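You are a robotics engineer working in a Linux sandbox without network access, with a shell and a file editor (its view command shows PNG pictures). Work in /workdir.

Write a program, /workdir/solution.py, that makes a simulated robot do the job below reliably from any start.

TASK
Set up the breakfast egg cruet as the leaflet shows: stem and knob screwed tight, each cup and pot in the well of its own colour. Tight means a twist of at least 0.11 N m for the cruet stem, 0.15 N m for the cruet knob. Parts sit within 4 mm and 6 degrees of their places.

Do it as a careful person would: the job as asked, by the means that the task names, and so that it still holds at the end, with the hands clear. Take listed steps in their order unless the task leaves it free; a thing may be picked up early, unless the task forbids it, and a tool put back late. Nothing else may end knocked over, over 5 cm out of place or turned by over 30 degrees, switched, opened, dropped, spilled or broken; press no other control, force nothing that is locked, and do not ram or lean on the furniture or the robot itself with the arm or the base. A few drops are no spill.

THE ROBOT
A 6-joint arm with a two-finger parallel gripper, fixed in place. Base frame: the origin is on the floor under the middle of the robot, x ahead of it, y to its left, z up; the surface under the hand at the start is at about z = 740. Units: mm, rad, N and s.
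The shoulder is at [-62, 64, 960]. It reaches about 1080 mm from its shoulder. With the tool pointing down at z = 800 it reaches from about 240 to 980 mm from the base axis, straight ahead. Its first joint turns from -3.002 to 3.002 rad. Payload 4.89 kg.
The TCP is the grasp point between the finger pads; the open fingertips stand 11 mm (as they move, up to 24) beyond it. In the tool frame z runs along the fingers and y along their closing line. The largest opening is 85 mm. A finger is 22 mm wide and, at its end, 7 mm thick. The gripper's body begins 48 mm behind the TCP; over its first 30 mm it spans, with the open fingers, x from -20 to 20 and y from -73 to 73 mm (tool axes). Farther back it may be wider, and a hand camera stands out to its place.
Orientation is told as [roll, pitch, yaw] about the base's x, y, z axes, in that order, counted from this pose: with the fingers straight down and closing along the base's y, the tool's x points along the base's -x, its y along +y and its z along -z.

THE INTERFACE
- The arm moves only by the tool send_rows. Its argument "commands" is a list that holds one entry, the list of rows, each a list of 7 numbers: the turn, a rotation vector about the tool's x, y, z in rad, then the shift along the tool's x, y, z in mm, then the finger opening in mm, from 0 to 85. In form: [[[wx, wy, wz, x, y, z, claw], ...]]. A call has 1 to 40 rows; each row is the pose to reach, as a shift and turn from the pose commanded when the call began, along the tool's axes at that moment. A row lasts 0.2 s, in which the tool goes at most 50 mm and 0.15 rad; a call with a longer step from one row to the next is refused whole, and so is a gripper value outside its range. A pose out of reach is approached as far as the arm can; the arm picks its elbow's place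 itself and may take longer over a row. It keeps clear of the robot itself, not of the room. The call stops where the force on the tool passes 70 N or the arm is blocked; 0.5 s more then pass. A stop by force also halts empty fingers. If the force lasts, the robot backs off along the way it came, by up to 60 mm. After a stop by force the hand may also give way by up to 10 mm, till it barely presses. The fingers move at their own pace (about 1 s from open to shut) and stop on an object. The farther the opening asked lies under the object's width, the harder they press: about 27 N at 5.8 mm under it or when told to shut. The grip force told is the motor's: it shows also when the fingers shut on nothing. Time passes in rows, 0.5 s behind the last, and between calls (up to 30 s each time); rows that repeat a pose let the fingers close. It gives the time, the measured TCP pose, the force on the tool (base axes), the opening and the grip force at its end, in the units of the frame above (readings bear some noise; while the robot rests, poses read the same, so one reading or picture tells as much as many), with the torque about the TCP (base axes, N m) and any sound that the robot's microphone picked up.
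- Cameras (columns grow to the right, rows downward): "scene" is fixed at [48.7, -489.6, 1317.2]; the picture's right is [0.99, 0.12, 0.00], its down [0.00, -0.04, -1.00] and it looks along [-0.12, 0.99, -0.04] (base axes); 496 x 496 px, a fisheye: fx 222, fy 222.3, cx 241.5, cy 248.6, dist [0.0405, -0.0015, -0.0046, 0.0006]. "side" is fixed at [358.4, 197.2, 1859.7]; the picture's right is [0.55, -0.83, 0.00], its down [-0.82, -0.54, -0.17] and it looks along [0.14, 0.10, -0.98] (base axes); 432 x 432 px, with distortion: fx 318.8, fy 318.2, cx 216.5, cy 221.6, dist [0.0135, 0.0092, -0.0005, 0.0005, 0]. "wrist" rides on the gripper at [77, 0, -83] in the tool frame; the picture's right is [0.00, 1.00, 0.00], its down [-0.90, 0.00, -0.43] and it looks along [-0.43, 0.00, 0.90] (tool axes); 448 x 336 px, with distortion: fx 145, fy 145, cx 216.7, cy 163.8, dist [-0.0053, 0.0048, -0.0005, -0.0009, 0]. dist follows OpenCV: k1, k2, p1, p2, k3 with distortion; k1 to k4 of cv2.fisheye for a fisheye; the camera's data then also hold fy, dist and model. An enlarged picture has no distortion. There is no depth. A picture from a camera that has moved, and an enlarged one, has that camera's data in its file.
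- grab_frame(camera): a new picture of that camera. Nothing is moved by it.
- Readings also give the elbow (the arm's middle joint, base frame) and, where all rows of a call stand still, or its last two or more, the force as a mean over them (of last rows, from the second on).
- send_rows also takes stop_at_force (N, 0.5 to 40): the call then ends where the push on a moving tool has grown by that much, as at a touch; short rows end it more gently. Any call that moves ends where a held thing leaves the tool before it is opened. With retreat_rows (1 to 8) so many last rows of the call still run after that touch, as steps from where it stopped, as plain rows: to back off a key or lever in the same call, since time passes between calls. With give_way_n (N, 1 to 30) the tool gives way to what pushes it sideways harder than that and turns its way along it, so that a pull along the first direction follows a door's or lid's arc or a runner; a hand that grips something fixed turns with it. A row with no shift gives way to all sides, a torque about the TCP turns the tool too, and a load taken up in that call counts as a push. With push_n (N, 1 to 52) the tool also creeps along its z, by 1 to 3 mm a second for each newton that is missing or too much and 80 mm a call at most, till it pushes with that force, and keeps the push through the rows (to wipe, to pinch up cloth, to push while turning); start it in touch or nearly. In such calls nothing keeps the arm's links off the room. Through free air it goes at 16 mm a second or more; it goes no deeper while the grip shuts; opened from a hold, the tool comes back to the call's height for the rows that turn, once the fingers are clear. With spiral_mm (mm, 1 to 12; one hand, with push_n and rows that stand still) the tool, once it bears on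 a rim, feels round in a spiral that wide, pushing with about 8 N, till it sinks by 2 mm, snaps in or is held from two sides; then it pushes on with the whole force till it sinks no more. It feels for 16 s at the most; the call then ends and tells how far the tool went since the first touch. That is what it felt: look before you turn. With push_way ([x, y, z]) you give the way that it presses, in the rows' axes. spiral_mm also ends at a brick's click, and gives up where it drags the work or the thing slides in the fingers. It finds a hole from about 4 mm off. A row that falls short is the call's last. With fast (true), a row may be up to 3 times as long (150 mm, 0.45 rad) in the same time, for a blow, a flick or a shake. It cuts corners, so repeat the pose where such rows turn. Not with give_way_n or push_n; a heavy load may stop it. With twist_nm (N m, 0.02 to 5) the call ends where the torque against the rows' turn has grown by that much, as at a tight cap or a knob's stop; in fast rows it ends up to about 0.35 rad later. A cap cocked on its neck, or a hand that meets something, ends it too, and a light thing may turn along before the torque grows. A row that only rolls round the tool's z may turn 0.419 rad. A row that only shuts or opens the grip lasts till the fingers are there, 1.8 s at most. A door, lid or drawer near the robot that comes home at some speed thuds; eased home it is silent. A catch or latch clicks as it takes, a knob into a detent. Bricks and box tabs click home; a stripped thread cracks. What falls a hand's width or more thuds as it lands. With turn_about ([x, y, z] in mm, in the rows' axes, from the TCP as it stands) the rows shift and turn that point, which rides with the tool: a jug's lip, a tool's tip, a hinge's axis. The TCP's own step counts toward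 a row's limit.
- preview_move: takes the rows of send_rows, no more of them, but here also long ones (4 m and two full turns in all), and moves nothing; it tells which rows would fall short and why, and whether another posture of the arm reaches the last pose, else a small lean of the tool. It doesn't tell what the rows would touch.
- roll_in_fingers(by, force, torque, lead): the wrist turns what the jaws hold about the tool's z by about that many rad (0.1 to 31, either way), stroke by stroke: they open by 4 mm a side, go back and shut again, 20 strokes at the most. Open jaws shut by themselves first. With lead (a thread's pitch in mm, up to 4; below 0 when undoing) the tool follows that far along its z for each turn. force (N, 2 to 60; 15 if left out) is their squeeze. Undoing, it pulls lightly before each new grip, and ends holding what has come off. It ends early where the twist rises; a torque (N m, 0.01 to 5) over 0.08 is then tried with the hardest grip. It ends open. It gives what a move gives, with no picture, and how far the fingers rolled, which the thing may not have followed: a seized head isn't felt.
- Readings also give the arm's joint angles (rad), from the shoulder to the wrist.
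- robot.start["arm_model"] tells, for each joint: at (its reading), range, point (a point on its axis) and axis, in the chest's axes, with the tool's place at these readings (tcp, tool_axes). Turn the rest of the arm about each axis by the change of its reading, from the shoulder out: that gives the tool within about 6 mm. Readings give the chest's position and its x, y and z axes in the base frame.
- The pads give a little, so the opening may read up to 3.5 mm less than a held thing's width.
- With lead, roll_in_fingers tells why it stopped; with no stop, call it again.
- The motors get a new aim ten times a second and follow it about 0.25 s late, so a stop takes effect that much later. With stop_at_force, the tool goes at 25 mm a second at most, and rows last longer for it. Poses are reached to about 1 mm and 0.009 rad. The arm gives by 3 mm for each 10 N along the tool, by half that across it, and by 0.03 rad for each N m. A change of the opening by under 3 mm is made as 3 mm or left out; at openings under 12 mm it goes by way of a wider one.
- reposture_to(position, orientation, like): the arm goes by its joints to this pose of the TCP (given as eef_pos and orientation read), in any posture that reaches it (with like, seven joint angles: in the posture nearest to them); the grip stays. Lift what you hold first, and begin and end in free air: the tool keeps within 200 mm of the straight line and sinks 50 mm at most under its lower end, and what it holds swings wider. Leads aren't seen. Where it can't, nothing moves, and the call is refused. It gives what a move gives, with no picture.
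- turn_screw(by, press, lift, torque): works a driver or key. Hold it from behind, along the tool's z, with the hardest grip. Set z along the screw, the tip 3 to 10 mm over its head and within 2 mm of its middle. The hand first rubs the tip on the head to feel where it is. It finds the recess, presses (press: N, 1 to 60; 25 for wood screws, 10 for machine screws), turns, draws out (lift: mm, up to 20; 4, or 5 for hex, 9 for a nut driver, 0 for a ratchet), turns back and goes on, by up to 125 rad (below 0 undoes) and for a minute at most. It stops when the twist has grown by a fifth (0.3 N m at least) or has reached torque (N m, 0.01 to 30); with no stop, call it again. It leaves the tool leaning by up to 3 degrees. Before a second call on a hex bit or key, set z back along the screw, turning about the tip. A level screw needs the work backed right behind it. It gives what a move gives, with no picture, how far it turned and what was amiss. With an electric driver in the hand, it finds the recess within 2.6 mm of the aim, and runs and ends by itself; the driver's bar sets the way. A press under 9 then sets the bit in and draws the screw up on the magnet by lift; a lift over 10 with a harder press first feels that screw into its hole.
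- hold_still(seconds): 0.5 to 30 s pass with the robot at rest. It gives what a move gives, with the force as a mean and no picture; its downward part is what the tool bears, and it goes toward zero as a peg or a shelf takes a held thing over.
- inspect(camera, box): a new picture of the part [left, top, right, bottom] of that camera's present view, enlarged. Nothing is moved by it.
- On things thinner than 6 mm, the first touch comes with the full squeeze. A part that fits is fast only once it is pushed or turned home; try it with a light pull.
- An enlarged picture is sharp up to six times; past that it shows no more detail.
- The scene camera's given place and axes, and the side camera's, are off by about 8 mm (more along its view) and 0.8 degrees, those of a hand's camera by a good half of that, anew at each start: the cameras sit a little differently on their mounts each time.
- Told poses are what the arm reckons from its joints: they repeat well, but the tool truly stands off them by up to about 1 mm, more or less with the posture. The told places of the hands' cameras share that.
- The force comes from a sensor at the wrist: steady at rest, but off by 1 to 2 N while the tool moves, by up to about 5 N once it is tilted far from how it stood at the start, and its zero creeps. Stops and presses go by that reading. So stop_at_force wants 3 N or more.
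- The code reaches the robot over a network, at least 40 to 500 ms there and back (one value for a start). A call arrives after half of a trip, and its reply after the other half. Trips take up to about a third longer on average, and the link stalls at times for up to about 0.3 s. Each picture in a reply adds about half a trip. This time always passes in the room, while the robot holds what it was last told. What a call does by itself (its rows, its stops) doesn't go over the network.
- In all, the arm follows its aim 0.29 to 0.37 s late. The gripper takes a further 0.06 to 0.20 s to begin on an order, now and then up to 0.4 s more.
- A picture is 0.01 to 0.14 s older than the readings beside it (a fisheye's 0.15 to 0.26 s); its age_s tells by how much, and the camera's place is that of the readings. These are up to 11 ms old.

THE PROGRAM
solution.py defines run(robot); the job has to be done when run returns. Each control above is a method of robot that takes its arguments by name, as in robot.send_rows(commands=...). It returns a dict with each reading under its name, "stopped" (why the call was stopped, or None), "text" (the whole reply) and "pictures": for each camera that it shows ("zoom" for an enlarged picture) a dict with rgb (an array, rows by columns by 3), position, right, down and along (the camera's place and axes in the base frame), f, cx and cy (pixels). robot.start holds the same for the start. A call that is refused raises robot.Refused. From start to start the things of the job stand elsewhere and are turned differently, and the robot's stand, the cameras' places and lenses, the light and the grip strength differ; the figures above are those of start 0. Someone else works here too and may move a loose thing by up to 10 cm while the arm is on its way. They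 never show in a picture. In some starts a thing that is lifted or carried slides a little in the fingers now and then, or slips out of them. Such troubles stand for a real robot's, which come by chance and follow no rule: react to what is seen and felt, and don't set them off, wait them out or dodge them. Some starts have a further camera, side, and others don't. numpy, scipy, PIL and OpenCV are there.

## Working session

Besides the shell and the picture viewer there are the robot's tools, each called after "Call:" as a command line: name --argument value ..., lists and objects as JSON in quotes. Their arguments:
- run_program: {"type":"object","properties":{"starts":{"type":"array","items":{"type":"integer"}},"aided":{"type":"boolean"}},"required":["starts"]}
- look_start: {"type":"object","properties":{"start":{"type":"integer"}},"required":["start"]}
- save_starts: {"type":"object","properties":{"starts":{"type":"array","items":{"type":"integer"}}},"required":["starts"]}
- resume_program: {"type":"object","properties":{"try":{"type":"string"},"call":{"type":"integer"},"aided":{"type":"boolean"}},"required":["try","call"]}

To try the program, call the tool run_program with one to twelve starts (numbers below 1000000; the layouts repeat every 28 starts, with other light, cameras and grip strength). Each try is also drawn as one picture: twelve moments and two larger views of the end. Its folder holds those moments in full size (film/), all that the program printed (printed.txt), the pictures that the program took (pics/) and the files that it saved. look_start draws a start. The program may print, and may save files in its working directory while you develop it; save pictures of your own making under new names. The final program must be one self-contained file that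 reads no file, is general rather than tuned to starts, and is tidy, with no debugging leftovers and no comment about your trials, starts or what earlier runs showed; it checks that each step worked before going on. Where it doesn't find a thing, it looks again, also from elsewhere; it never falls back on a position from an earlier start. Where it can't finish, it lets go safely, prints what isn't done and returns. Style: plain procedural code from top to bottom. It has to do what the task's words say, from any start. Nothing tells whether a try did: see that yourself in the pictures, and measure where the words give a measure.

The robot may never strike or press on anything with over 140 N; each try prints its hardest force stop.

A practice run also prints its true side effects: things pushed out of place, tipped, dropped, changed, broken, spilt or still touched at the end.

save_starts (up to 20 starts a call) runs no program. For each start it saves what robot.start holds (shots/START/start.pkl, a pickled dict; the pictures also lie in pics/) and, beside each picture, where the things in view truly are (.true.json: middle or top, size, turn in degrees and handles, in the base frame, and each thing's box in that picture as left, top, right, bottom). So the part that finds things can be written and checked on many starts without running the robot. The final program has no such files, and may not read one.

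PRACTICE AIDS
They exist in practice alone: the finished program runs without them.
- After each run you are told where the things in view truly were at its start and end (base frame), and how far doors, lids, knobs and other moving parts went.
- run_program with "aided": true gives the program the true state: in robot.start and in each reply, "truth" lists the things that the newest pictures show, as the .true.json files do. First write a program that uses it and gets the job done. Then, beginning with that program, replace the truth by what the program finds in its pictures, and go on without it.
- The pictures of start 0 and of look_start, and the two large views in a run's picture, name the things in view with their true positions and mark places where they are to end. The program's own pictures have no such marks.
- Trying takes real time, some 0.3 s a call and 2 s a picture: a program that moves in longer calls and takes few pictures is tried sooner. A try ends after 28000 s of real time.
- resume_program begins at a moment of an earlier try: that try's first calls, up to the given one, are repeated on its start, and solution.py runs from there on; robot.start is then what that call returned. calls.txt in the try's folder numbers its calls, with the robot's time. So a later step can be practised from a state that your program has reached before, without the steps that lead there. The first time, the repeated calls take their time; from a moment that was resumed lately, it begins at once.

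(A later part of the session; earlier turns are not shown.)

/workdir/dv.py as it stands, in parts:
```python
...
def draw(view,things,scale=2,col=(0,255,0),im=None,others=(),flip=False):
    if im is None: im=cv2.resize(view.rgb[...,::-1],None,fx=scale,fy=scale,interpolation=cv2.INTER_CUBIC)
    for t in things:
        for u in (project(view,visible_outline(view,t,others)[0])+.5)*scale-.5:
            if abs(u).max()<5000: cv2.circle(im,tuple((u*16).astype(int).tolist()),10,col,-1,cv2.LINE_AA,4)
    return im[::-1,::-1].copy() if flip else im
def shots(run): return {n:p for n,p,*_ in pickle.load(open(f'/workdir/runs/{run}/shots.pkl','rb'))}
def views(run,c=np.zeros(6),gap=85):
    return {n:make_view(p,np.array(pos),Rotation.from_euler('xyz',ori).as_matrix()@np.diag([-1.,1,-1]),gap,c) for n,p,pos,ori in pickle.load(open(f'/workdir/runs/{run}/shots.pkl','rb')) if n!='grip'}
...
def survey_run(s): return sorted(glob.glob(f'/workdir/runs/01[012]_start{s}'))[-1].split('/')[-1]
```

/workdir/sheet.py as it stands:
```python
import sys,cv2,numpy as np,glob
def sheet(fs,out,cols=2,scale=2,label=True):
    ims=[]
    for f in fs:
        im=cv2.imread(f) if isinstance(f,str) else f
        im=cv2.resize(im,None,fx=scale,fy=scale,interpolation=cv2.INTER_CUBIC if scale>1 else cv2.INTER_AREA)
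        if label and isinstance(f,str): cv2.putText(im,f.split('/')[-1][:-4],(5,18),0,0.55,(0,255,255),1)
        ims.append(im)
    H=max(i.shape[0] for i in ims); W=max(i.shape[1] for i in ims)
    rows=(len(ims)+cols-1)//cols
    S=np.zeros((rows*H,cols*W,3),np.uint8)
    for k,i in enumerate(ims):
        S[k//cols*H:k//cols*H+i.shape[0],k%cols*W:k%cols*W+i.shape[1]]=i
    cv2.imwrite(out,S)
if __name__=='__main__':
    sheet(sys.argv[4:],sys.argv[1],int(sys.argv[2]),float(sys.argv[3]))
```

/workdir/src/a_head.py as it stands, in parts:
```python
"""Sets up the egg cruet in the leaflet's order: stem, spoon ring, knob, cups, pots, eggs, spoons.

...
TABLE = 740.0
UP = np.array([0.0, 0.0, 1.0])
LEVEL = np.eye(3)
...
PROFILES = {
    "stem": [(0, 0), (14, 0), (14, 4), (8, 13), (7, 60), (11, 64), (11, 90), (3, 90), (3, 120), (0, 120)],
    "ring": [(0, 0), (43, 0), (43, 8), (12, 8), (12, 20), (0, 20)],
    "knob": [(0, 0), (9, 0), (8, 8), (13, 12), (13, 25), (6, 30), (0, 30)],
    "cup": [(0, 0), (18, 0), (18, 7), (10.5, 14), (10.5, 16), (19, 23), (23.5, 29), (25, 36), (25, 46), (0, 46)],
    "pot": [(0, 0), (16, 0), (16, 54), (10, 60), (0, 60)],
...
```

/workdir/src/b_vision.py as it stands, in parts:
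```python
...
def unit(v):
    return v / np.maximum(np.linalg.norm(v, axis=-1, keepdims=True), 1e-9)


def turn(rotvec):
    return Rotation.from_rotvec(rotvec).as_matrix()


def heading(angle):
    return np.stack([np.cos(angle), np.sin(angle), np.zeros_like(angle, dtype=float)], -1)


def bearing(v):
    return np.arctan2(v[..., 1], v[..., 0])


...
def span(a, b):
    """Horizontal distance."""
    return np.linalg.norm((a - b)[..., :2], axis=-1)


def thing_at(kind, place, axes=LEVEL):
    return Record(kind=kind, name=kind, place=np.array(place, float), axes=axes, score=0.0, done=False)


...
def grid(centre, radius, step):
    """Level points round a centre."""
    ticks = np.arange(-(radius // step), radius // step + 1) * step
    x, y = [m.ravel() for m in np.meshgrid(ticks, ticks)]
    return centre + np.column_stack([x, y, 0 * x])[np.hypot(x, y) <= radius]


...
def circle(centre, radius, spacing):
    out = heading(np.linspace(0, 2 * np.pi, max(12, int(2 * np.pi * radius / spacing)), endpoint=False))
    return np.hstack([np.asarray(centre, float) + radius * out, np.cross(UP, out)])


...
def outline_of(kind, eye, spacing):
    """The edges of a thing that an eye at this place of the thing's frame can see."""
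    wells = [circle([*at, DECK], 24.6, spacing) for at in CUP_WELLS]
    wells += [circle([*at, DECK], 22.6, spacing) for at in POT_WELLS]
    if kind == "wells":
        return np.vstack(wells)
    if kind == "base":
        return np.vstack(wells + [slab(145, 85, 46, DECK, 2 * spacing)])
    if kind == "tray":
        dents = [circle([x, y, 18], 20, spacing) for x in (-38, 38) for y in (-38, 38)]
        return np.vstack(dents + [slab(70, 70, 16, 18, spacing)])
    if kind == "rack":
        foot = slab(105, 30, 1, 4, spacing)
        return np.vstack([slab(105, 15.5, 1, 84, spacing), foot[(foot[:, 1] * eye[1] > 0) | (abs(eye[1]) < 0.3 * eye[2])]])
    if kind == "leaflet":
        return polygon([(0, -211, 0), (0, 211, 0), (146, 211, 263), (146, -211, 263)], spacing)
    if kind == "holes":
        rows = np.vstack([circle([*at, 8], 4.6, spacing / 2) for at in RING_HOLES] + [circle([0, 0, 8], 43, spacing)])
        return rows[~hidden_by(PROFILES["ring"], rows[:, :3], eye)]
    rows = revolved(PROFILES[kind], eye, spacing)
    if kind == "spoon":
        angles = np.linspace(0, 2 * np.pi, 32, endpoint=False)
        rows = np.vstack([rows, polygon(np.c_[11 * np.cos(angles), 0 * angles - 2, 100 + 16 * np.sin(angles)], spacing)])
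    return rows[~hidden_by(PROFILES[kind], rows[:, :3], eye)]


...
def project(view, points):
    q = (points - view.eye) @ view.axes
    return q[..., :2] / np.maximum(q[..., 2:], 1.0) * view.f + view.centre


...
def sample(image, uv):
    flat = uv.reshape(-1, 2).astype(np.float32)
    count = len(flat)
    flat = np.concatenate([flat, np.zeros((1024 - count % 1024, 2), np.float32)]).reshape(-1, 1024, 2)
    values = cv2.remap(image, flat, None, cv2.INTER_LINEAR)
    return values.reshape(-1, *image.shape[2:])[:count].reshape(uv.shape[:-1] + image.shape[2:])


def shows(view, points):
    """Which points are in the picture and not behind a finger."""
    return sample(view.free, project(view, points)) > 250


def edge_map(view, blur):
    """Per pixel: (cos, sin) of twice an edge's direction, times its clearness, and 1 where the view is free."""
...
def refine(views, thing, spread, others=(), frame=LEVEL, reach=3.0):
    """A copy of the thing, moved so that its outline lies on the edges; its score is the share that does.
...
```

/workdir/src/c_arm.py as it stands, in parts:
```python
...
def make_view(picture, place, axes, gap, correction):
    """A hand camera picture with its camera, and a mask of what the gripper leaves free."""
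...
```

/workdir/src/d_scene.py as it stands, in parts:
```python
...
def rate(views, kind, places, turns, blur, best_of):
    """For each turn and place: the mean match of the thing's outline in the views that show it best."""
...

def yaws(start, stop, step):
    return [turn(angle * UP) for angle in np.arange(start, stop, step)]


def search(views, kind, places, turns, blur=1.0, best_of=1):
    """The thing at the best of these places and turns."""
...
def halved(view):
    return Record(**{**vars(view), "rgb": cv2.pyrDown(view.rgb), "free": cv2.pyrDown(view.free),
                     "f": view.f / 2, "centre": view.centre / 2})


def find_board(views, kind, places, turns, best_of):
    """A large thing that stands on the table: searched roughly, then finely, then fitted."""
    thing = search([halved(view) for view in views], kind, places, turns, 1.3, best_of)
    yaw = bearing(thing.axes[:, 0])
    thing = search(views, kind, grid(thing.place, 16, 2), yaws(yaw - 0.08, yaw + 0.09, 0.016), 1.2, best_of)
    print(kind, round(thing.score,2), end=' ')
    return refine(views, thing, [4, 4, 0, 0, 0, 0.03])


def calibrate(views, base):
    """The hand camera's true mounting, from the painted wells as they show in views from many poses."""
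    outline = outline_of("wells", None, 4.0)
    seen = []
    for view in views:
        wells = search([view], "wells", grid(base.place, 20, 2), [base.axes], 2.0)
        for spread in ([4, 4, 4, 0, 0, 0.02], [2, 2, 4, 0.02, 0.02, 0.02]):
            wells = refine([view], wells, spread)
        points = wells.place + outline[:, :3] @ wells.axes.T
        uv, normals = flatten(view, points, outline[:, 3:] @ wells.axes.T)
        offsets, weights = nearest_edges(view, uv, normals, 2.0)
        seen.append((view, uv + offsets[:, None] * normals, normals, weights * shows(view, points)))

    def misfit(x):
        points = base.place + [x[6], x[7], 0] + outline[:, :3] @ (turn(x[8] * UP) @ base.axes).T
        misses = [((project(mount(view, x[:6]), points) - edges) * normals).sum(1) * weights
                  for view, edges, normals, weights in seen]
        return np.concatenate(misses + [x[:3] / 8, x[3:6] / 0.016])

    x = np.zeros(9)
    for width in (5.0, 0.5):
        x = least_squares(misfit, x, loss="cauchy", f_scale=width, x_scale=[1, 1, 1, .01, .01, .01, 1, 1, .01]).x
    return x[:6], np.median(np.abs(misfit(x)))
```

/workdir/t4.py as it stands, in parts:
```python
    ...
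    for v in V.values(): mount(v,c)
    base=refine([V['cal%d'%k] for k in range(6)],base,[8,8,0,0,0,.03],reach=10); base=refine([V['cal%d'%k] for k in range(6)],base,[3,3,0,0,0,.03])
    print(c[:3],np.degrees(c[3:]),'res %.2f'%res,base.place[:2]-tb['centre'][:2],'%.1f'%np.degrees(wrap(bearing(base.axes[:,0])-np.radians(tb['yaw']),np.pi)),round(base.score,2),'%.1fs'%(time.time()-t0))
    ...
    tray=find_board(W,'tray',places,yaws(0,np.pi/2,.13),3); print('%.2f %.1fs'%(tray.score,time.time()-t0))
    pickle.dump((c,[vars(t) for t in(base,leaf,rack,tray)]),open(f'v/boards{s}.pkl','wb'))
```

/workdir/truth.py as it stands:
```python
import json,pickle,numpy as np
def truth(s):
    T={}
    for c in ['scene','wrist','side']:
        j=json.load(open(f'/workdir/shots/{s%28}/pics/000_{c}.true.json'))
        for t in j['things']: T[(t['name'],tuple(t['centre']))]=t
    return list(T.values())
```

```bash
cd /workdir; python3 - <<'E'
p='src/d_scene.py'; s=open(p).read()
s=s.replace("    return x[:6], np.median(np.abs(misfit(x)))","    base = thing_at(\"base\", base.place + [x[6], x[7], 0], turn(x[8] * UP) @ base.axes)\n    return x[:6], base, np.median(np.abs(misfit(x)))")
open(p,'w').write(s)
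p='t4.py'; s=open(p).read()
s=s.replace("c,res=","c,base,res=").replace("base=refine([V['cal%d'%k] for k in range(6)],base,[8,8,0,0,0,.03],reach=10); ","")
open(p,'w').write(s)
E
python3 -m cProfile -s tottime t4.py 1 | head -22 | cut -c1-150
```

```text
base 0.87 1 first [ 0.83 -6.94] 0.91 4.8s | [2.8  2.19 0.83] [ 0.19  0.46 -0.23] res 2.93 [-0.35 -0.11] -0.4 0.93 5.4s
leaflet 0.66 0.95 22.2s rack 0.71 0.68 43.4s [-0.84 -0.31] tray 0.93 0.95 52.7s
         5806354 function calls (5790045 primitive calls) in 53.489 seconds

   Ordered by: internal time

   ncalls  tottime  percall  cumtime  percall filename:lineno(function)
     1872   30.315    0.016   50.117    0.027 solution_src:214(match)
    78393   12.055    0.000   12.055    0.000 {remap}
   243613    1.981    0.000    1.981    0.000 {method 'reduce' of 'numpy.ufunc' objects}
   160164    1.901    0.000    1.901    0.000 solution_src:180(project)
    78393    0.796    0.000   13.283    0.000 solution_src:191(sample)
     2092    0.569    0.000    0.569    0.000 {method 'sort' of 'numpy.ndarray' objects}
    77399    0.546    0.000    3.034    0.000 solution_src:185(flatten)
   413863    0.509    0.000    0.509    0.000 {method 'astype' of 'numpy.ndarray' objects}
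    80957    0.345    0.000    1.168    0.000 solution_src:40(unit)
    83128    0.329    0.000    0.857    0.000 _linalg.py:2623(norm)
      410    0.268    0.001    0.268    0.001 {GaussianBlur}
    77554    0.266    0.000    0.733    0.000 _methods.py:117(_mean)
    77099    0.230    0.000    0.230    0.000 {method 'nonzero' of 'numpy.ndarray' objects}
    88/85    0.154    0.002    0.177    0.002 {built-in method _imp.create_dynamic}
   321338    0.144    0.000    0.144    0.000 {method 'reshape' of 'numpy.ndarray' objects}
```

```bash
cd /workdir; python3 - <<'E'
p='src/d_scene.py'; s=open(p).read()
s=s.replace("""    base = thing_at("base", base.place + [x[6], x[7], 0], turn(x[8] * UP) @ base.axes)
    return x[:6], base, np.median(np.abs(misfit(x)))""","""    fitted = thing_at("base", base.place + [x[6], x[7], 0], turn(x[8] * UP) @ base.axes)
    return x[:6], fitted, np.median(np.abs(misfit(x)))""")
s=s.replace("    print(kind, round(thing.score,2), end=' ')\n","")
s=s.replace('''def yaws(''','''def busy(views, places, within):
    """The places that have a clear edge nearby in most of the views that show them."""
    votes, count = np.zeros(len(places)), np.zeros(len(places))
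    for view in views:
        edges = edge_map(view, 1.0)
        gaps = cv2.distanceTransform((np.hypot(edges[..., 0], edges[..., 1]) < 0.6).astype(np.uint8), cv2.DIST_L2, 3)
        shown = shows(view, places)
        count += shown
        votes += shown & (sample(gaps, project(view, places)) * ((places - view.eye) @ view.axes[:, 2]) < within * view.f)
    return places[votes > 0.7 * count]


def yaws(''')
s=s.replace("    thing = search([halved(view) for view in views], kind, places, turns, 1.3, best_of)","    thing = search([halved(view) for view in views], kind, busy(views, places, 40 if kind != \"rack\" else 20), turns, 1.3, best_of)")
s+='''

def paint(views, thing):
    """The colour of a part's body, and of the table round it."""
    radii, heights = np.array(PROFILES[thing.kind][1:-1], float).T
    levels = np.linspace(*BODY[thing.kind], 6)
    out = heading(np.linspace(0, 2 * np.pi, 24, endpoint=False))
    skin = (np.interp(levels, heights, radii)[:, None, None] * 0.85 * out + levels[:, None, None] * UP).reshape(-1, 3)
    around = thing.place * [1, 1, 0] + TABLE * UP + np.vstack([(radii.max() + k) * out for k in (20, 40, 60)])
    body, table = [], []
    for view in views:
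        facing = (unit(skin * [1, 1, 0]) * unit(((view.eye - thing.place) @ thing.axes) * [1, 1, 0])).sum(1) > 0.5
        points = thing.place + skin[facing] @ thing.axes.T
        if shows(view, points).mean() > 0.7:
            body.append(np.median(sample(view.rgb, project(view, points[shows(view, points)])), axis=0))
            table.append(np.median(sample(view.rgb, project(view, around[shows(view, around)])), axis=0))
    return np.median(np.log((np.array(body) + 8.0) / (np.array(table) + 8.0)), axis=0) if body else np.zeros(3)
'''
open(p,'w').write(s)
open('src/a_head.py','a').write('''BODY = {"stem": (10, 85), "ring": (6, 8), "knob": (14, 26), "cup": (28, 45), "pot": (8, 35), "egg": (18, 42),
        "spoon": (10, 60)}
''')
E
python3 t4.py 0 1 2 3 4 5 > v/o1.txt & python3 t4.py 6 7 8 9 10 11 > v/o2.txt; wait; cat v/o1.txt v/o2.txt
cat > t5.py <<'E'
from dv import *
KIND={'spoon ring':'ring','boiled egg':'egg','salt pot':'pot','pepper pot':'pot'}
for s in map(int,sys.argv[1:]):
    c,B=pickle.load(open(f'v/boards{s}.pkl','rb')); B=[Record(**b) for b in B]
    V=views(survey_run(s),c); T=truth(s); t0=time.time()
    W=[v for n,v in V.items() if n[0]!='c']
    places=grid(B[0].place,750,3); places=places[(span(places,np.zeros(3))>330)&(span(places,np.zeros(3))<1170)]
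    for b,(x0,x1,y) in zip(B,[(-145,145,85),(0,170,211),(-105,105,30),(-70,70,70)]):
        l=(places-b.place)@b.axes; places=places[~((l[:,0]>x0)&(l[:,0]<x1)&(abs(l[:,1])<y))]
    n0=len(places); places=busy(W,places,30); print(s,n0,len(places))
    for kind,n in (('cup',4),('egg',4),('pot',2),('ring',1),('knob',1),('stem',1)):
        sc=rate(W,kind,places,[LEVEL],1.0,3)[0]; line=[]
        for k in range(n+2):
            i=sc.argmax(); t=refine(W,thing_at(kind,places[i]),[3,3,0,0,0,0])
            near=[x['name'][:3] for x in T if np.hypot(*(t.place[:2]-x['centre'][:2]))<4]
            col=paint(W,t)
            line.append('%s %.2f/%.2f(%.2f %.2f %.2f)'%(near[0] if near else '%d,%d'%tuple(t.place[:2]),sc[i],t.score,col.mean(),col[0]-col[1],col[2]-col[1])); sc[span(places,places[i])<25]=-1
        print('  ',kind,' '.join(line))
    print('   %.1fs'%(time.time()-t0))
E
python3 t5.py 0 8 > v/o1.txt & python3 t5.py 10 > v/o2.txt; wait; cat v/o1.txt v/o2.txt
```

```text
0 first [ 1.48 -4.39] 0.9 3.1s | [-2.35 -1.01 -0.21] [-0.83  0.12  0.62] res 0.12 [ 0.15 -0.16] -0.5 0.92 3.8s
0.96 16.0s 0.76 27.3s [-0.88 -0.66] 0.97 33.8s
1 first [ 0.83 -6.94] 0.91 2.6s | [2.8  2.19 0.83] [ 0.19  0.46 -0.23] res 0.19 [-0.35 -0.11] -0.4 0.93 3.3s
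0.95 15.8s 0.68 27.1s [-0.84 -0.31] 0.95 33.5s
2 first [ 0.31 -0.7 ] 0.94 2.9s | [0.54 2.36 4.03] [ 0.4  -0.1  -0.11] res 0.12 [-0.13 -0.14] 0.4 0.94 3.4s
0.91 14.9s 0.78 26.6s [-0.21 -0.99] 0.98 33.5s
3 first [-1.58  1.13] 0.93 3.0s | [-2.58  0.61 -1.41] [-0.03  0.05  0.1 ] res 0.17 [-0.04 -0.57] -0.5 0.93 3.9s
0.88 17.2s 0.75 29.1s [ 0.33 -0.46] 0.96 35.1s
4 first [ 1.19 -4.19] 0.86 2.9s | [4.57 1.47 3.28] [-0.01 -0.03 -0.32] res 0.20 [0.3  1.24] -0.1 0.9 3.6s
0.89 16.1s 0.68 28.0s [0.11 0.94] 0.93 34.6s
5 first [-2.5  -0.07] 0.89 2.7s | [1.77 1.19 3.51] [ 0.02  0.07 -0.14] res 0.13 [0.37 0.41] 0.1 0.94 3.5s
0.87 15.8s 0.77 28.1s [-0.83  0.68] 0.94 34.7s
6 first [-2.94  3.27] 0.88 2.9s | [-3.37 -0.26 -0.08] [ 0.19 -0.02 -0.07] res 0.21 [0.79 0.81] 0.2 0.92 3.6s
0.89 14.1s 0.70 24.3s [-0.61  0.42] 0.96 30.2s
7 first [ 1.87 -1.85] 0.9 2.7s | [0.93 0.52 2.36] [ 0.29  0.19 -0.05] res 0.17 [0.72 0.21] 0.6 0.91 3.4s
0.91 14.9s 0.66 25.5s [ 0.02 -0.38] 0.95 31.6s
8 first [-1.29  4.01] 0.86 2.5s | [0.3  0.05 4.14] [ 0.05 -0.34  0.04] res 0.19 [0.31 0.93] 0.2 0.92 3.3s
0.88 14.6s 0.72 26.1s [-1.64 -0.97] 0.93 32.7s
9 first [-0.4   2.25] 0.92 3.1s | [ 0.74 -3.49  5.95] [ 0.44 -0.31 -0.36] res 0.14 [-0.74  0.26] 0.4 0.94 3.8s
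0.91 17.5s 0.79 29.1s [-1.34  0.02] 0.97 35.4s
10 first [-1.29 -0.05] 0.76 2.5s | [1.2  1.29 9.8 ] [ 0.15  0.36 -0.23] res 0.19 [ 0.15 -0.69] -0.1 0.92 3.3s
0.89 12.1s 0.72 23.2s [ 0.21 -2.55] 0.87 29.6s
11 first [-6.37 -7.64] 0.75 2.5s | [-5.3   3.03  5.2 ] [0.17 0.85 0.62] res 0.13 [ 0.08 -0.49] -0.2 0.94 3.2s
0.92 13.2s 0.74 24.1s [ 0.14 -0.13] 0.96 30.2s
0 134873 70935
   cup red 0.88/0.48(-0.25 0.72 -0.13) yel 0.85/0.81(-0.06 0.31 -0.91) gre 0.74/0.53(-0.35 -0.29 -0.37) blu 0.72/0.57(-0.36 -0.56 0.29) boi 0.58/0.31(0.24 0.35 -0.36) boi 0.56/0.34(0.24 0.33 -0.37)
   egg boi 0.94/0.93(0.23 0.34 -0.37) boi 0.92/0.89(0.23 0.34 -0.37) boi 0.90/0.87(0.13 0.33 -0.37) 246,514 0.88/0.78(-0.95 1.21 -0.31) boi 0.86/0.82(0.12 0.33 -0.35) 290,802 0.78/0.60(-0.26 0.31 -1.05)
   pot pep 0.64/0.82(-0.99 0.02 -0.02) 726,-17 0.55/0.38(0.05 0.34 -0.28) 661,338 0.53/0.35(0.08 0.36 -0.30) sal 0.51/0.78(0.06 0.06 -0.06)
   ring spo 0.77/0.84(-0.25 0.47 -0.58) 296,810 0.45/0.24(-0.18 0.02 -0.22) 816,793 0.43/0.37(-0.58 0.19 -0.18)
   knob 637,246 0.93/0.92(0.40 0.11 -0.14) 661,343 0.65/0.42(0.16 0.36 -0.38) 726,-20 0.61/0.40(0.10 0.34 -0.31)
   stem 632,250 0.52/0.26(0.16 0.27 0.08) 610,61 0.41/0.71(-0.26 -0.01 -0.01) 556,329 0.34/0.23(0.01 -0.08 -0.01)
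   17.4s
8 123710 54834
   cup red 0.76/0.66(-0.53 1.06 -0.13) yel 0.71/0.80(-0.06 0.32 -1.32) gre 0.69/0.52(-0.46 -0.41 -0.52) blu 0.63/0.53(-0.38 -0.40 0.28) 697,93 0.54/0.33(0.04 0.35 -0.40) 687,201 0.52/0.30(0.10 0.34 -0.36)
   egg boi 0.89/0.89(0.22 0.36 -0.42) boi 0.89/0.85(0.13 0.36 -0.42) boi 0.88/0.82(0.23 0.34 -0.37) boi 0.84/0.78(0.21 0.36 -0.44) 572,518 0.66/0.43(-0.51 -0.36 -0.45) 390,785 0.62/0.48(-0.65 1.10 -0.12)
   pot pep 0.64/0.69(-1.05 0.02 -0.01) sal 0.55/0.69(0.19 0.12 -0.10) 690,198 0.51/0.35(0.11 0.39 -0.40) 701,89 0.46/0.34(0.07 0.37 -0.42)
   ring spo 0.70/0.79(-0.25 0.48 -0.69) 590,527 0.36/0.27(-0.28 -0.13 -0.13) 398,540 0.35/0.30(-0.28 -0.05 0.02)
   knob 939,104 0.68/0.68(0.12 0.20 -0.17) 281,792 0.56/0.51(0.22 0.12 -0.10) 431,585 0.56/0.36(-1.06 0.02 -0.02)
   stem 879,116 0.40/0.70(-0.23 0.07 -0.04) 681,198 0.31/0.23(0.26 0.32 -0.30) 484,803 0.24/0.31(-0.21 0.25 -0.30)
   12.7s
10 116048 55004
   cup yel 0.86/0.77(-0.07 0.30 -0.93) blu 0.74/0.59(-0.36 -0.42 0.29) red 0.72/0.68(-0.38 1.09 -0.15) gre 0.59/0.49(-0.29 -0.42 -0.46) 771,5 0.58/0.34(0.01 0.38 -0.41) 705,79 0.58/0.34(0.10 0.39 -0.43)
   egg boi 0.93/0.85(0.18 0.39 -0.43) boi 0.91/0.81(0.26 0.36 -0.46) boi 0.90/0.86(0.14 0.41 -0.45) boi 0.86/0.86(0.28 0.38 -0.47) 531,277 0.75/0.51(-0.42 0.41 -1.32) 384,734 0.64/0.61(-0.74 -0.45 0.36)
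   pot pep 0.66/0.69(-0.87 -0.00 0.01) sal 0.58/0.78(0.35 0.10 -0.04) 708,74 0.50/0.34(0.11 0.39 -0.38) 674,157 0.48/0.25(0.05 0.09 -0.08)
   ring spo 0.69/0.71(-0.34 0.53 -0.69) 544,288 0.39/0.24(-0.15 -0.01 -0.26) 869,380 0.35/0.22(-0.20 0.07 0.00)
   knob 680,158 0.94/0.85(0.47 0.16 -0.18) 771,2 0.62/0.31(0.04 0.39 -0.42) 721,78 0.59/0.18(0.29 0.35 -0.40)
   stem 676,162 0.52/0.23(0.01 0.03 0.01) 978,66 0.40/0.64(-0.21 0.06 -0.07) 618,638 0.24/0.29(-0.03 0.18 -0.03)
   15.2s
```

```bash
cd /workdir; python3 - <<'E'
p='src/d_scene.py'; s=open(p).read()
a=s.index('def paint(')
s=s[:a]+'''def colour_at(view, points):
    """Brightness against the whole picture, then red and blue against green, all as logarithms."""
    red, green, blue = np.log(np.median(sample(view.rgb, project(view, points)), axis=0) + 8.0)
    return np.array([(red + green + blue) / 3 - np.log(np.median(view.rgb[::4, ::4]) + 8.0), red - green, blue - green])


def colour_of(views, part):
    radii, heights = np.array(PROFILES[part.kind][1:-1], float).T
    levels = np.linspace(*BODY[part.kind], 6)[:, None, None]
    out = heading(np.linspace(0, 2 * np.pi, 24, endpoint=False))
    skin = (np.interp(levels, heights, radii) * 0.85 * out + levels * UP).reshape(-1, 3)
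    colours = []
    for view in views:
        facing = np.cos(bearing(skin) - bearing((view.eye - part.place) @ part.axes)) > 0.5
        points = part.place + skin[facing] @ part.axes.T
        if shows(view, points).mean() > 0.6:
            colours.append(colour_at(view, points[shows(view, points)]))
    return np.median(colours, axis=0) if colours else np.full(3, 9.0)
'''
s=s.replace("< 0.6).astype","< 0.8).astype")
open(p,'w').write(s)
E
cat > t5.py <<'E'
from dv import *
R=[]
for s in map(int,sys.argv[2:]):
    c,B=pickle.load(open(f'v/boards{s}.pkl','rb')); B=[Record(**b) for b in B]
    V=views(survey_run(s),c); T=truth(s); t0=time.time()
    W=[v for n,v in V.items() if n[0]!='c']
    places=grid(B[0].place,750,3); places=places[(span(places,np.zeros(3))>330)&(span(places,np.zeros(3))<1170)]
    for b,(x0,x1,y) in zip(B,[(-145,145,85),(0,170,211),(-105,105,30),(-70,70,70)]):
        l=(places-b.place)@b.axes; places=places[~((l[:,0]>x0)&(l[:,0]<x1)&(abs(l[:,1])<y))]
    n0=len(places); places=busy(W,places,25)
    taken=[np.array(x['centre']) for x in T]; extra=[]
    for kind,n in (('cup',4),('egg',4),('pot',2),('ring',1),('knob',1),('stem',1)):
        sc=rate(W,kind,places,[LEVEL],1.0,3)[0]; got=False
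        for k in range(n+5):
            i=sc.argmax(); t=refine(W,thing_at(kind,places[i]),[3,3,0,0,0,0])
            near=[x['name'] for x in T if np.hypot(*(t.place[:2]-x['centre'][:2]))<4 and x['name'].endswith(kind)]
            name=near[0] if near else 'false '+kind
            if kind in('knob','stem') and not got and min(span(t.place,q) for q in taken)>35: name=kind; got=True; taken.append(t.place); extra.append('%s r=%.0f'%(kind,span(t.place,np.array([60,0,0]))))
            R.append((s,name,sc[i],t.score,*colour_of(W,t),((t.place-B[1].place)@B[1].axes)[0])); sc[span(places,places[i])<25]=-1
    print(s,n0,len(places),'%.1fs'%(time.time()-t0),extra)
pickle.dump(R,open(sys.argv[1],'wb'))
E
python3 t5.py v/r1.pkl 0 1 2 3 4 5 > v/o1.txt & python3 t5.py v/r2.pkl 6 7 8 9 10 11 > v/o2.txt; wait; cat v/o1.txt v/o2.txt
python3 - <<'E'
import pickle,numpy as np
np.set_printoptions(suppress=True,linewidth=200,precision=2)
R=pickle.load(open('/workdir/v/r1.pkl','rb'))+pickle.load(open('/workdir/v/r2.pkl','rb'))
for n in sorted({r[1] for r in R}):
    a=np.array([r[2:] for r in R if r[1]==n]); print('%-15s %2d'%(n,len(a)),' '.join('%.2f..%.2f'%(lo,hi) for lo,hi in zip(a.min(0),a.max(0))))
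E
```

```text
0 134873 50446 16.0s ['knob r=628', 'stem r=554']
1 131921 47903 15.7s ['knob r=664', 'stem r=820']
2 125755 41304 14.9s ['knob r=717', 'stem r=700']
3 136235 45150 17.0s ['knob r=802', 'stem r=852']
4 133568 49992 15.6s ['knob r=565', 'stem r=729']
5 126538 46274 15.8s ['knob r=850', 'stem r=872']
6 126448 43291 14.7s ['knob r=887', 'stem r=726']
7 133139 44346 15.1s ['knob r=911', 'stem r=750']
8 123710 39574 15.2s ['knob r=886', 'stem r=828']
9 135673 47596 15.7s ['knob r=764', 'stem r=629']
10 116048 38046 15.2s ['knob r=641', 'stem r=921']
11 120533 39934 15.3s ['knob r=967', 'stem r=700']
blue egg cup    11 0.62..0.76 0.42..0.63 -0.57..-0.32 -0.66..-0.37 0.26..0.48 -391.03..5.41
boiled egg      48 0.81..0.95 0.76..0.96 -0.11..0.18 0.11..0.33 -0.43..-0.16 -416.03..21.12
false cup       61 0.34..0.64 0.18..0.47 -0.82..0.24 -0.54..0.42 -0.64..0.42 -434.94..13.58
false egg       60 0.42..0.89 0.33..0.80 -1.09..0.28 -0.63..1.19 -2.10..0.46 -461.28..103.32
false knob      60 0.42..0.68 0.18..0.67 -1.06..0.28 -0.62..1.16 -0.92..0.45 -462.04..-37.21
false pot       60 0.35..0.56 0.20..0.53 -1.02..0.14 -0.62..1.17 -1.21..0.46 -458.44..84.30
false ring      60 0.27..0.45 0.14..0.39 -0.58..0.02 -0.24..0.31 -0.46..0.21 -407.97..295.57
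false stem      60 0.19..0.52 0.11..0.47 -0.72..0.44 -0.51..0.94 -1.48..0.42 -701.31..240.33
green egg cup   12 0.57..0.74 0.45..0.64 -0.70..-0.27 -0.57..-0.32 -0.51..-0.28 -355.82..61.31
knob            12 0.68..0.94 0.68..0.92 -0.02..0.41 -0.02..0.09 -0.12..-0.02 -369.27..-49.37
pepper pot      12 0.57..0.69 0.68..0.82 -1.16..-0.06 -0.16..-0.03 0.05..0.15 -444.91..69.85
red egg cup     12 0.72..0.93 0.48..0.75 -0.73..-0.22 0.56..1.07 -0.17..0.02 -465.14..-65.49
salt pot        12 0.51..0.73 0.69..0.90 0.05..0.31 -0.05..0.11 -0.12..0.05 -412.76..110.89
spoon ring      12 0.69..0.79 0.71..0.86 -0.67..-0.27 0.29..0.44 -0.60..-0.42 -99.31..12.19
stem            12 0.39..0.53 0.57..0.77 -0.44..-0.20 -0.15..0.15 -0.08..0.11 -383.75..-168.35
yellow egg cup  12 0.70..0.91 0.70..0.86 -0.44..0.12 0.08..0.25 -1.34..-0.30 -400.69..91.22
```

```bash
cd /workdir; cat > t2.py <<'E'
from dv import *
R=pickle.load(open('/workdir/v/r1.pkl','rb'))+pickle.load(open('/workdir/v/r2.pkl','rb'))
bad=[(r[0],r[1]) for r in R if (r[1]=='pepper pot' and r[4]>-.6) or (r[1].startswith('yellow') and r[6]>-.7)]+[(s,'blue egg cup') for s in range(12) if not any(r[0]==s and r[1].startswith('blue') for r in R)]
print(bad); ims=[]
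for s,n in bad:
    c,B=pickle.load(open(f'v/boards{s}.pkl','rb')); V=views(survey_run(s),c)
    t=[t for t in truth(s) if t['name']==n][0]; t=thing_at(n[-3:],[*t['centre'][:2],740]); row=[]
    for k,v in V.items():
        if k[0]!='c' and shows(v,t.place+20*UP):
            u=(project(v,t.place+20*UP)*3).astype(int)+100; im=np.pad(draw(v,[t],3),((100,100),(100,100),(0,0))); row.append(im[u[1]-90:u[1]+90,u[0]-90:u[0]+90][::-1,::-1].copy())
    ims+=(row+[np.zeros((180,180,3),np.uint8)]*8)[:8]
sheet(ims,'v/a.png',8,1)
E
python3 t2.py
```

```text
[(1, 'yellow egg cup'), (3, 'yellow egg cup'), (4, 'yellow egg cup'), (4, 'pepper pot'), (7, 'yellow egg cup'), (11, 'yellow egg cup'), (4, 'blue egg cup')]
```

View /workdir/v/a.png

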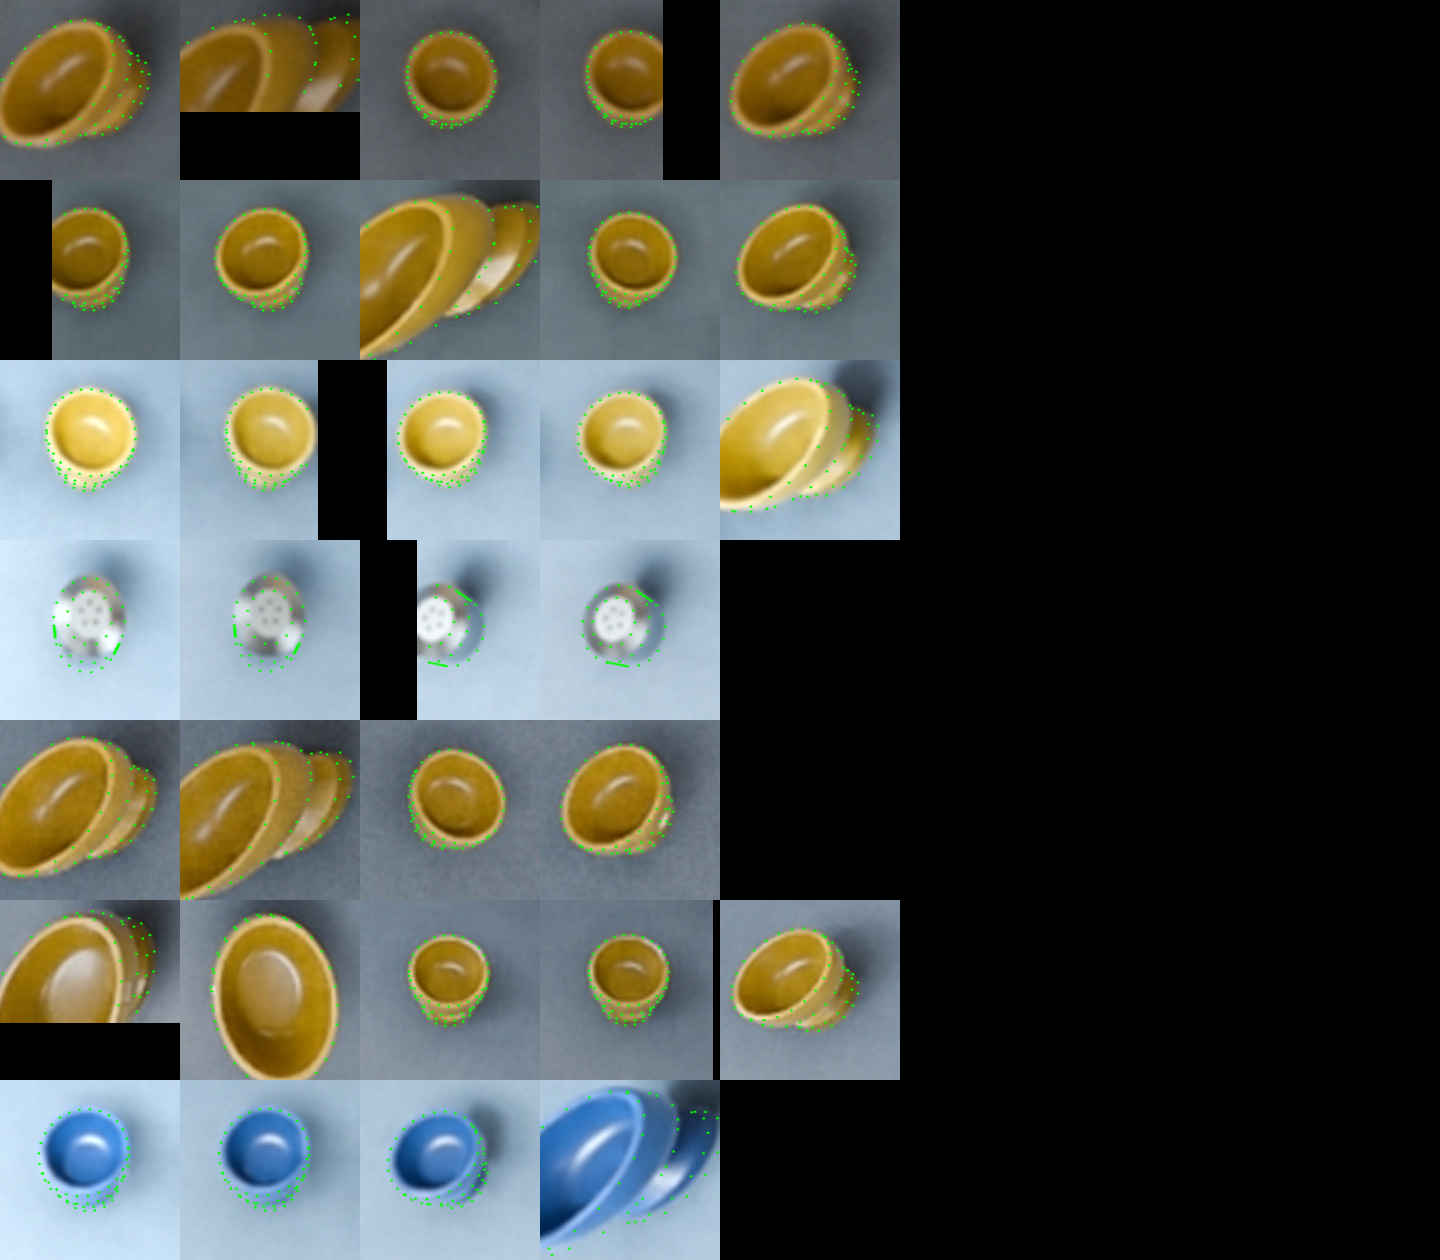

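```bash
cd /workdir; python3 - <<'E'
p='src/b_vision.py'; s=open(p).read()
s=s.replace('''    if kind == "spoon":
''','''    if kind == "cup" and eye[2] > 46:
        rows = np.vstack([rows, circle([0, 0, 46], 22.5, spacing)])
    if kind == "spoon":
''')
open(p,'w').write(s)
E
cat > t2.py <<'E'
from dv import *
c=pickle.load(open('v/boards0.pkl','rb'))[0]
S={n:(p,np.array(pos),Rotation.from_euler('xyz',o).as_matrix()@np.diag([-1.,1,-1])) for n,p,pos,o in pickle.load(open('runs/008_start0/shots.pkl','rb'))}
S.update({'stem_'+n:(p,np.array(pos),Rotation.from_euler('xyz',o).as_matrix()@np.diag([-1.,1,-1])) for n,p,pos,o in pickle.load(open('runs/006_start0/shots.pkl','rb'))})
print([n for n in S if n.startswith('stem')])
ims=[]
for n,k,at,op,w,h,yaw in (('ring','ring',(890,212,740),45,24,33.5,0),('knob','knob',(637,247,740),45,26,36,0),('cup','cup',(243,508,740),72,50,54.5,0),('pot','pot',(156,474,740),60,32,52,0),('egg','egg',(574,124,740),66,41,43.7,0),('sp_edge','spoon',(413,624,754),40,22,116,-68)):
    v=make_view(*S[n+'_hover'],op,c); t=search([v],k,grid(np.array(at,float),12,1),[turn(np.radians(yaw)*UP)],2.0); s0=t.score; t=refine([v],t,[2,2,0,0,0,0],reach=2)
    print(n,'hover',t.place-at,'%.2f %.2f'%(s0,t.score),end=' | '); ims.append(draw(v,[t],1,flip=True))
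    for m in ('_held','_above'):
        p,pos,A=S[n+m]; v=make_view(p,pos,A,w,c); t0=thing_at(k,pos-h*UP,turn((bearing(-A[:,0])-np.pi/2)*UP))
        t=refine([v],t0,[2,.7,2,.01,.03,0],frame=A,reach=2.5); print(m,(t.place-t0.place)@A,np.degrees(t.axes[:,2]@A)[:2],'%.2f'%t.score,end=' | '); ims.append(draw(v,[t],1,flip=True))
    print()
sheet(ims,'v/a.png',3,1.3)
E
python3 t2.py
```

```text
['stem_stem_open', 'stem_stem_held', 'stem_stem_above', 'stem_stem_touch', 'stem_stem_spiral', 'stem_stem_roll']
ring hover [ 0.66 -0.09  0.  ] 0.85 0.51 | _held [-1.15  0.06  0.76] [-0.1  -0.04] 0.73 | _above [-0.94  0.73  0.69] [-0.1   0.18] 0.74 | 
knob hover [0.7  0.14 0.  ] 0.95 0.87 | _held [-1.47  0.16  0.03] [-0.41  0.32] 0.75 | _above [-0.75  0.24 -1.27] [-0.17  0.13] 0.72 | 
cup hover [-0.82 -0.09  0.  ] 0.86 0.54 | _held [-1.62  0.19 -1.08] [ 2.6  -0.74] 0.60 | _above [ 0.21 -0.    0.72] [-1.16 -0.58] 0.36 | 
pot hover [ 0.07 -0.14  0.  ] 0.69 0.54 | _held [ 0.63 -0.02 -1.53] [-0.02 -0.58] 0.81 | _above [-1.25 -0.06 -0.57] [-0.17 -0.91] 0.59 | 
egg hover [ 0.27 -0.2   0.  ] 0.94 0.93 | _held [-1.29  0.01  4.41] [ 0.62 -1.  ] 0.88 | _above [-0.17  0.16  2.91] [-0.01 -0.51] 0.60 | 
sp_edge hover [-0.17  0.19  0.  ] 0.32 0.45 | _held [-1.51 -0.65  0.44] [ 1.43 -0.64] 0.67 | _above [-1.23 -0.5   0.14] [ 0.8  -0.59] 0.57 | 
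```

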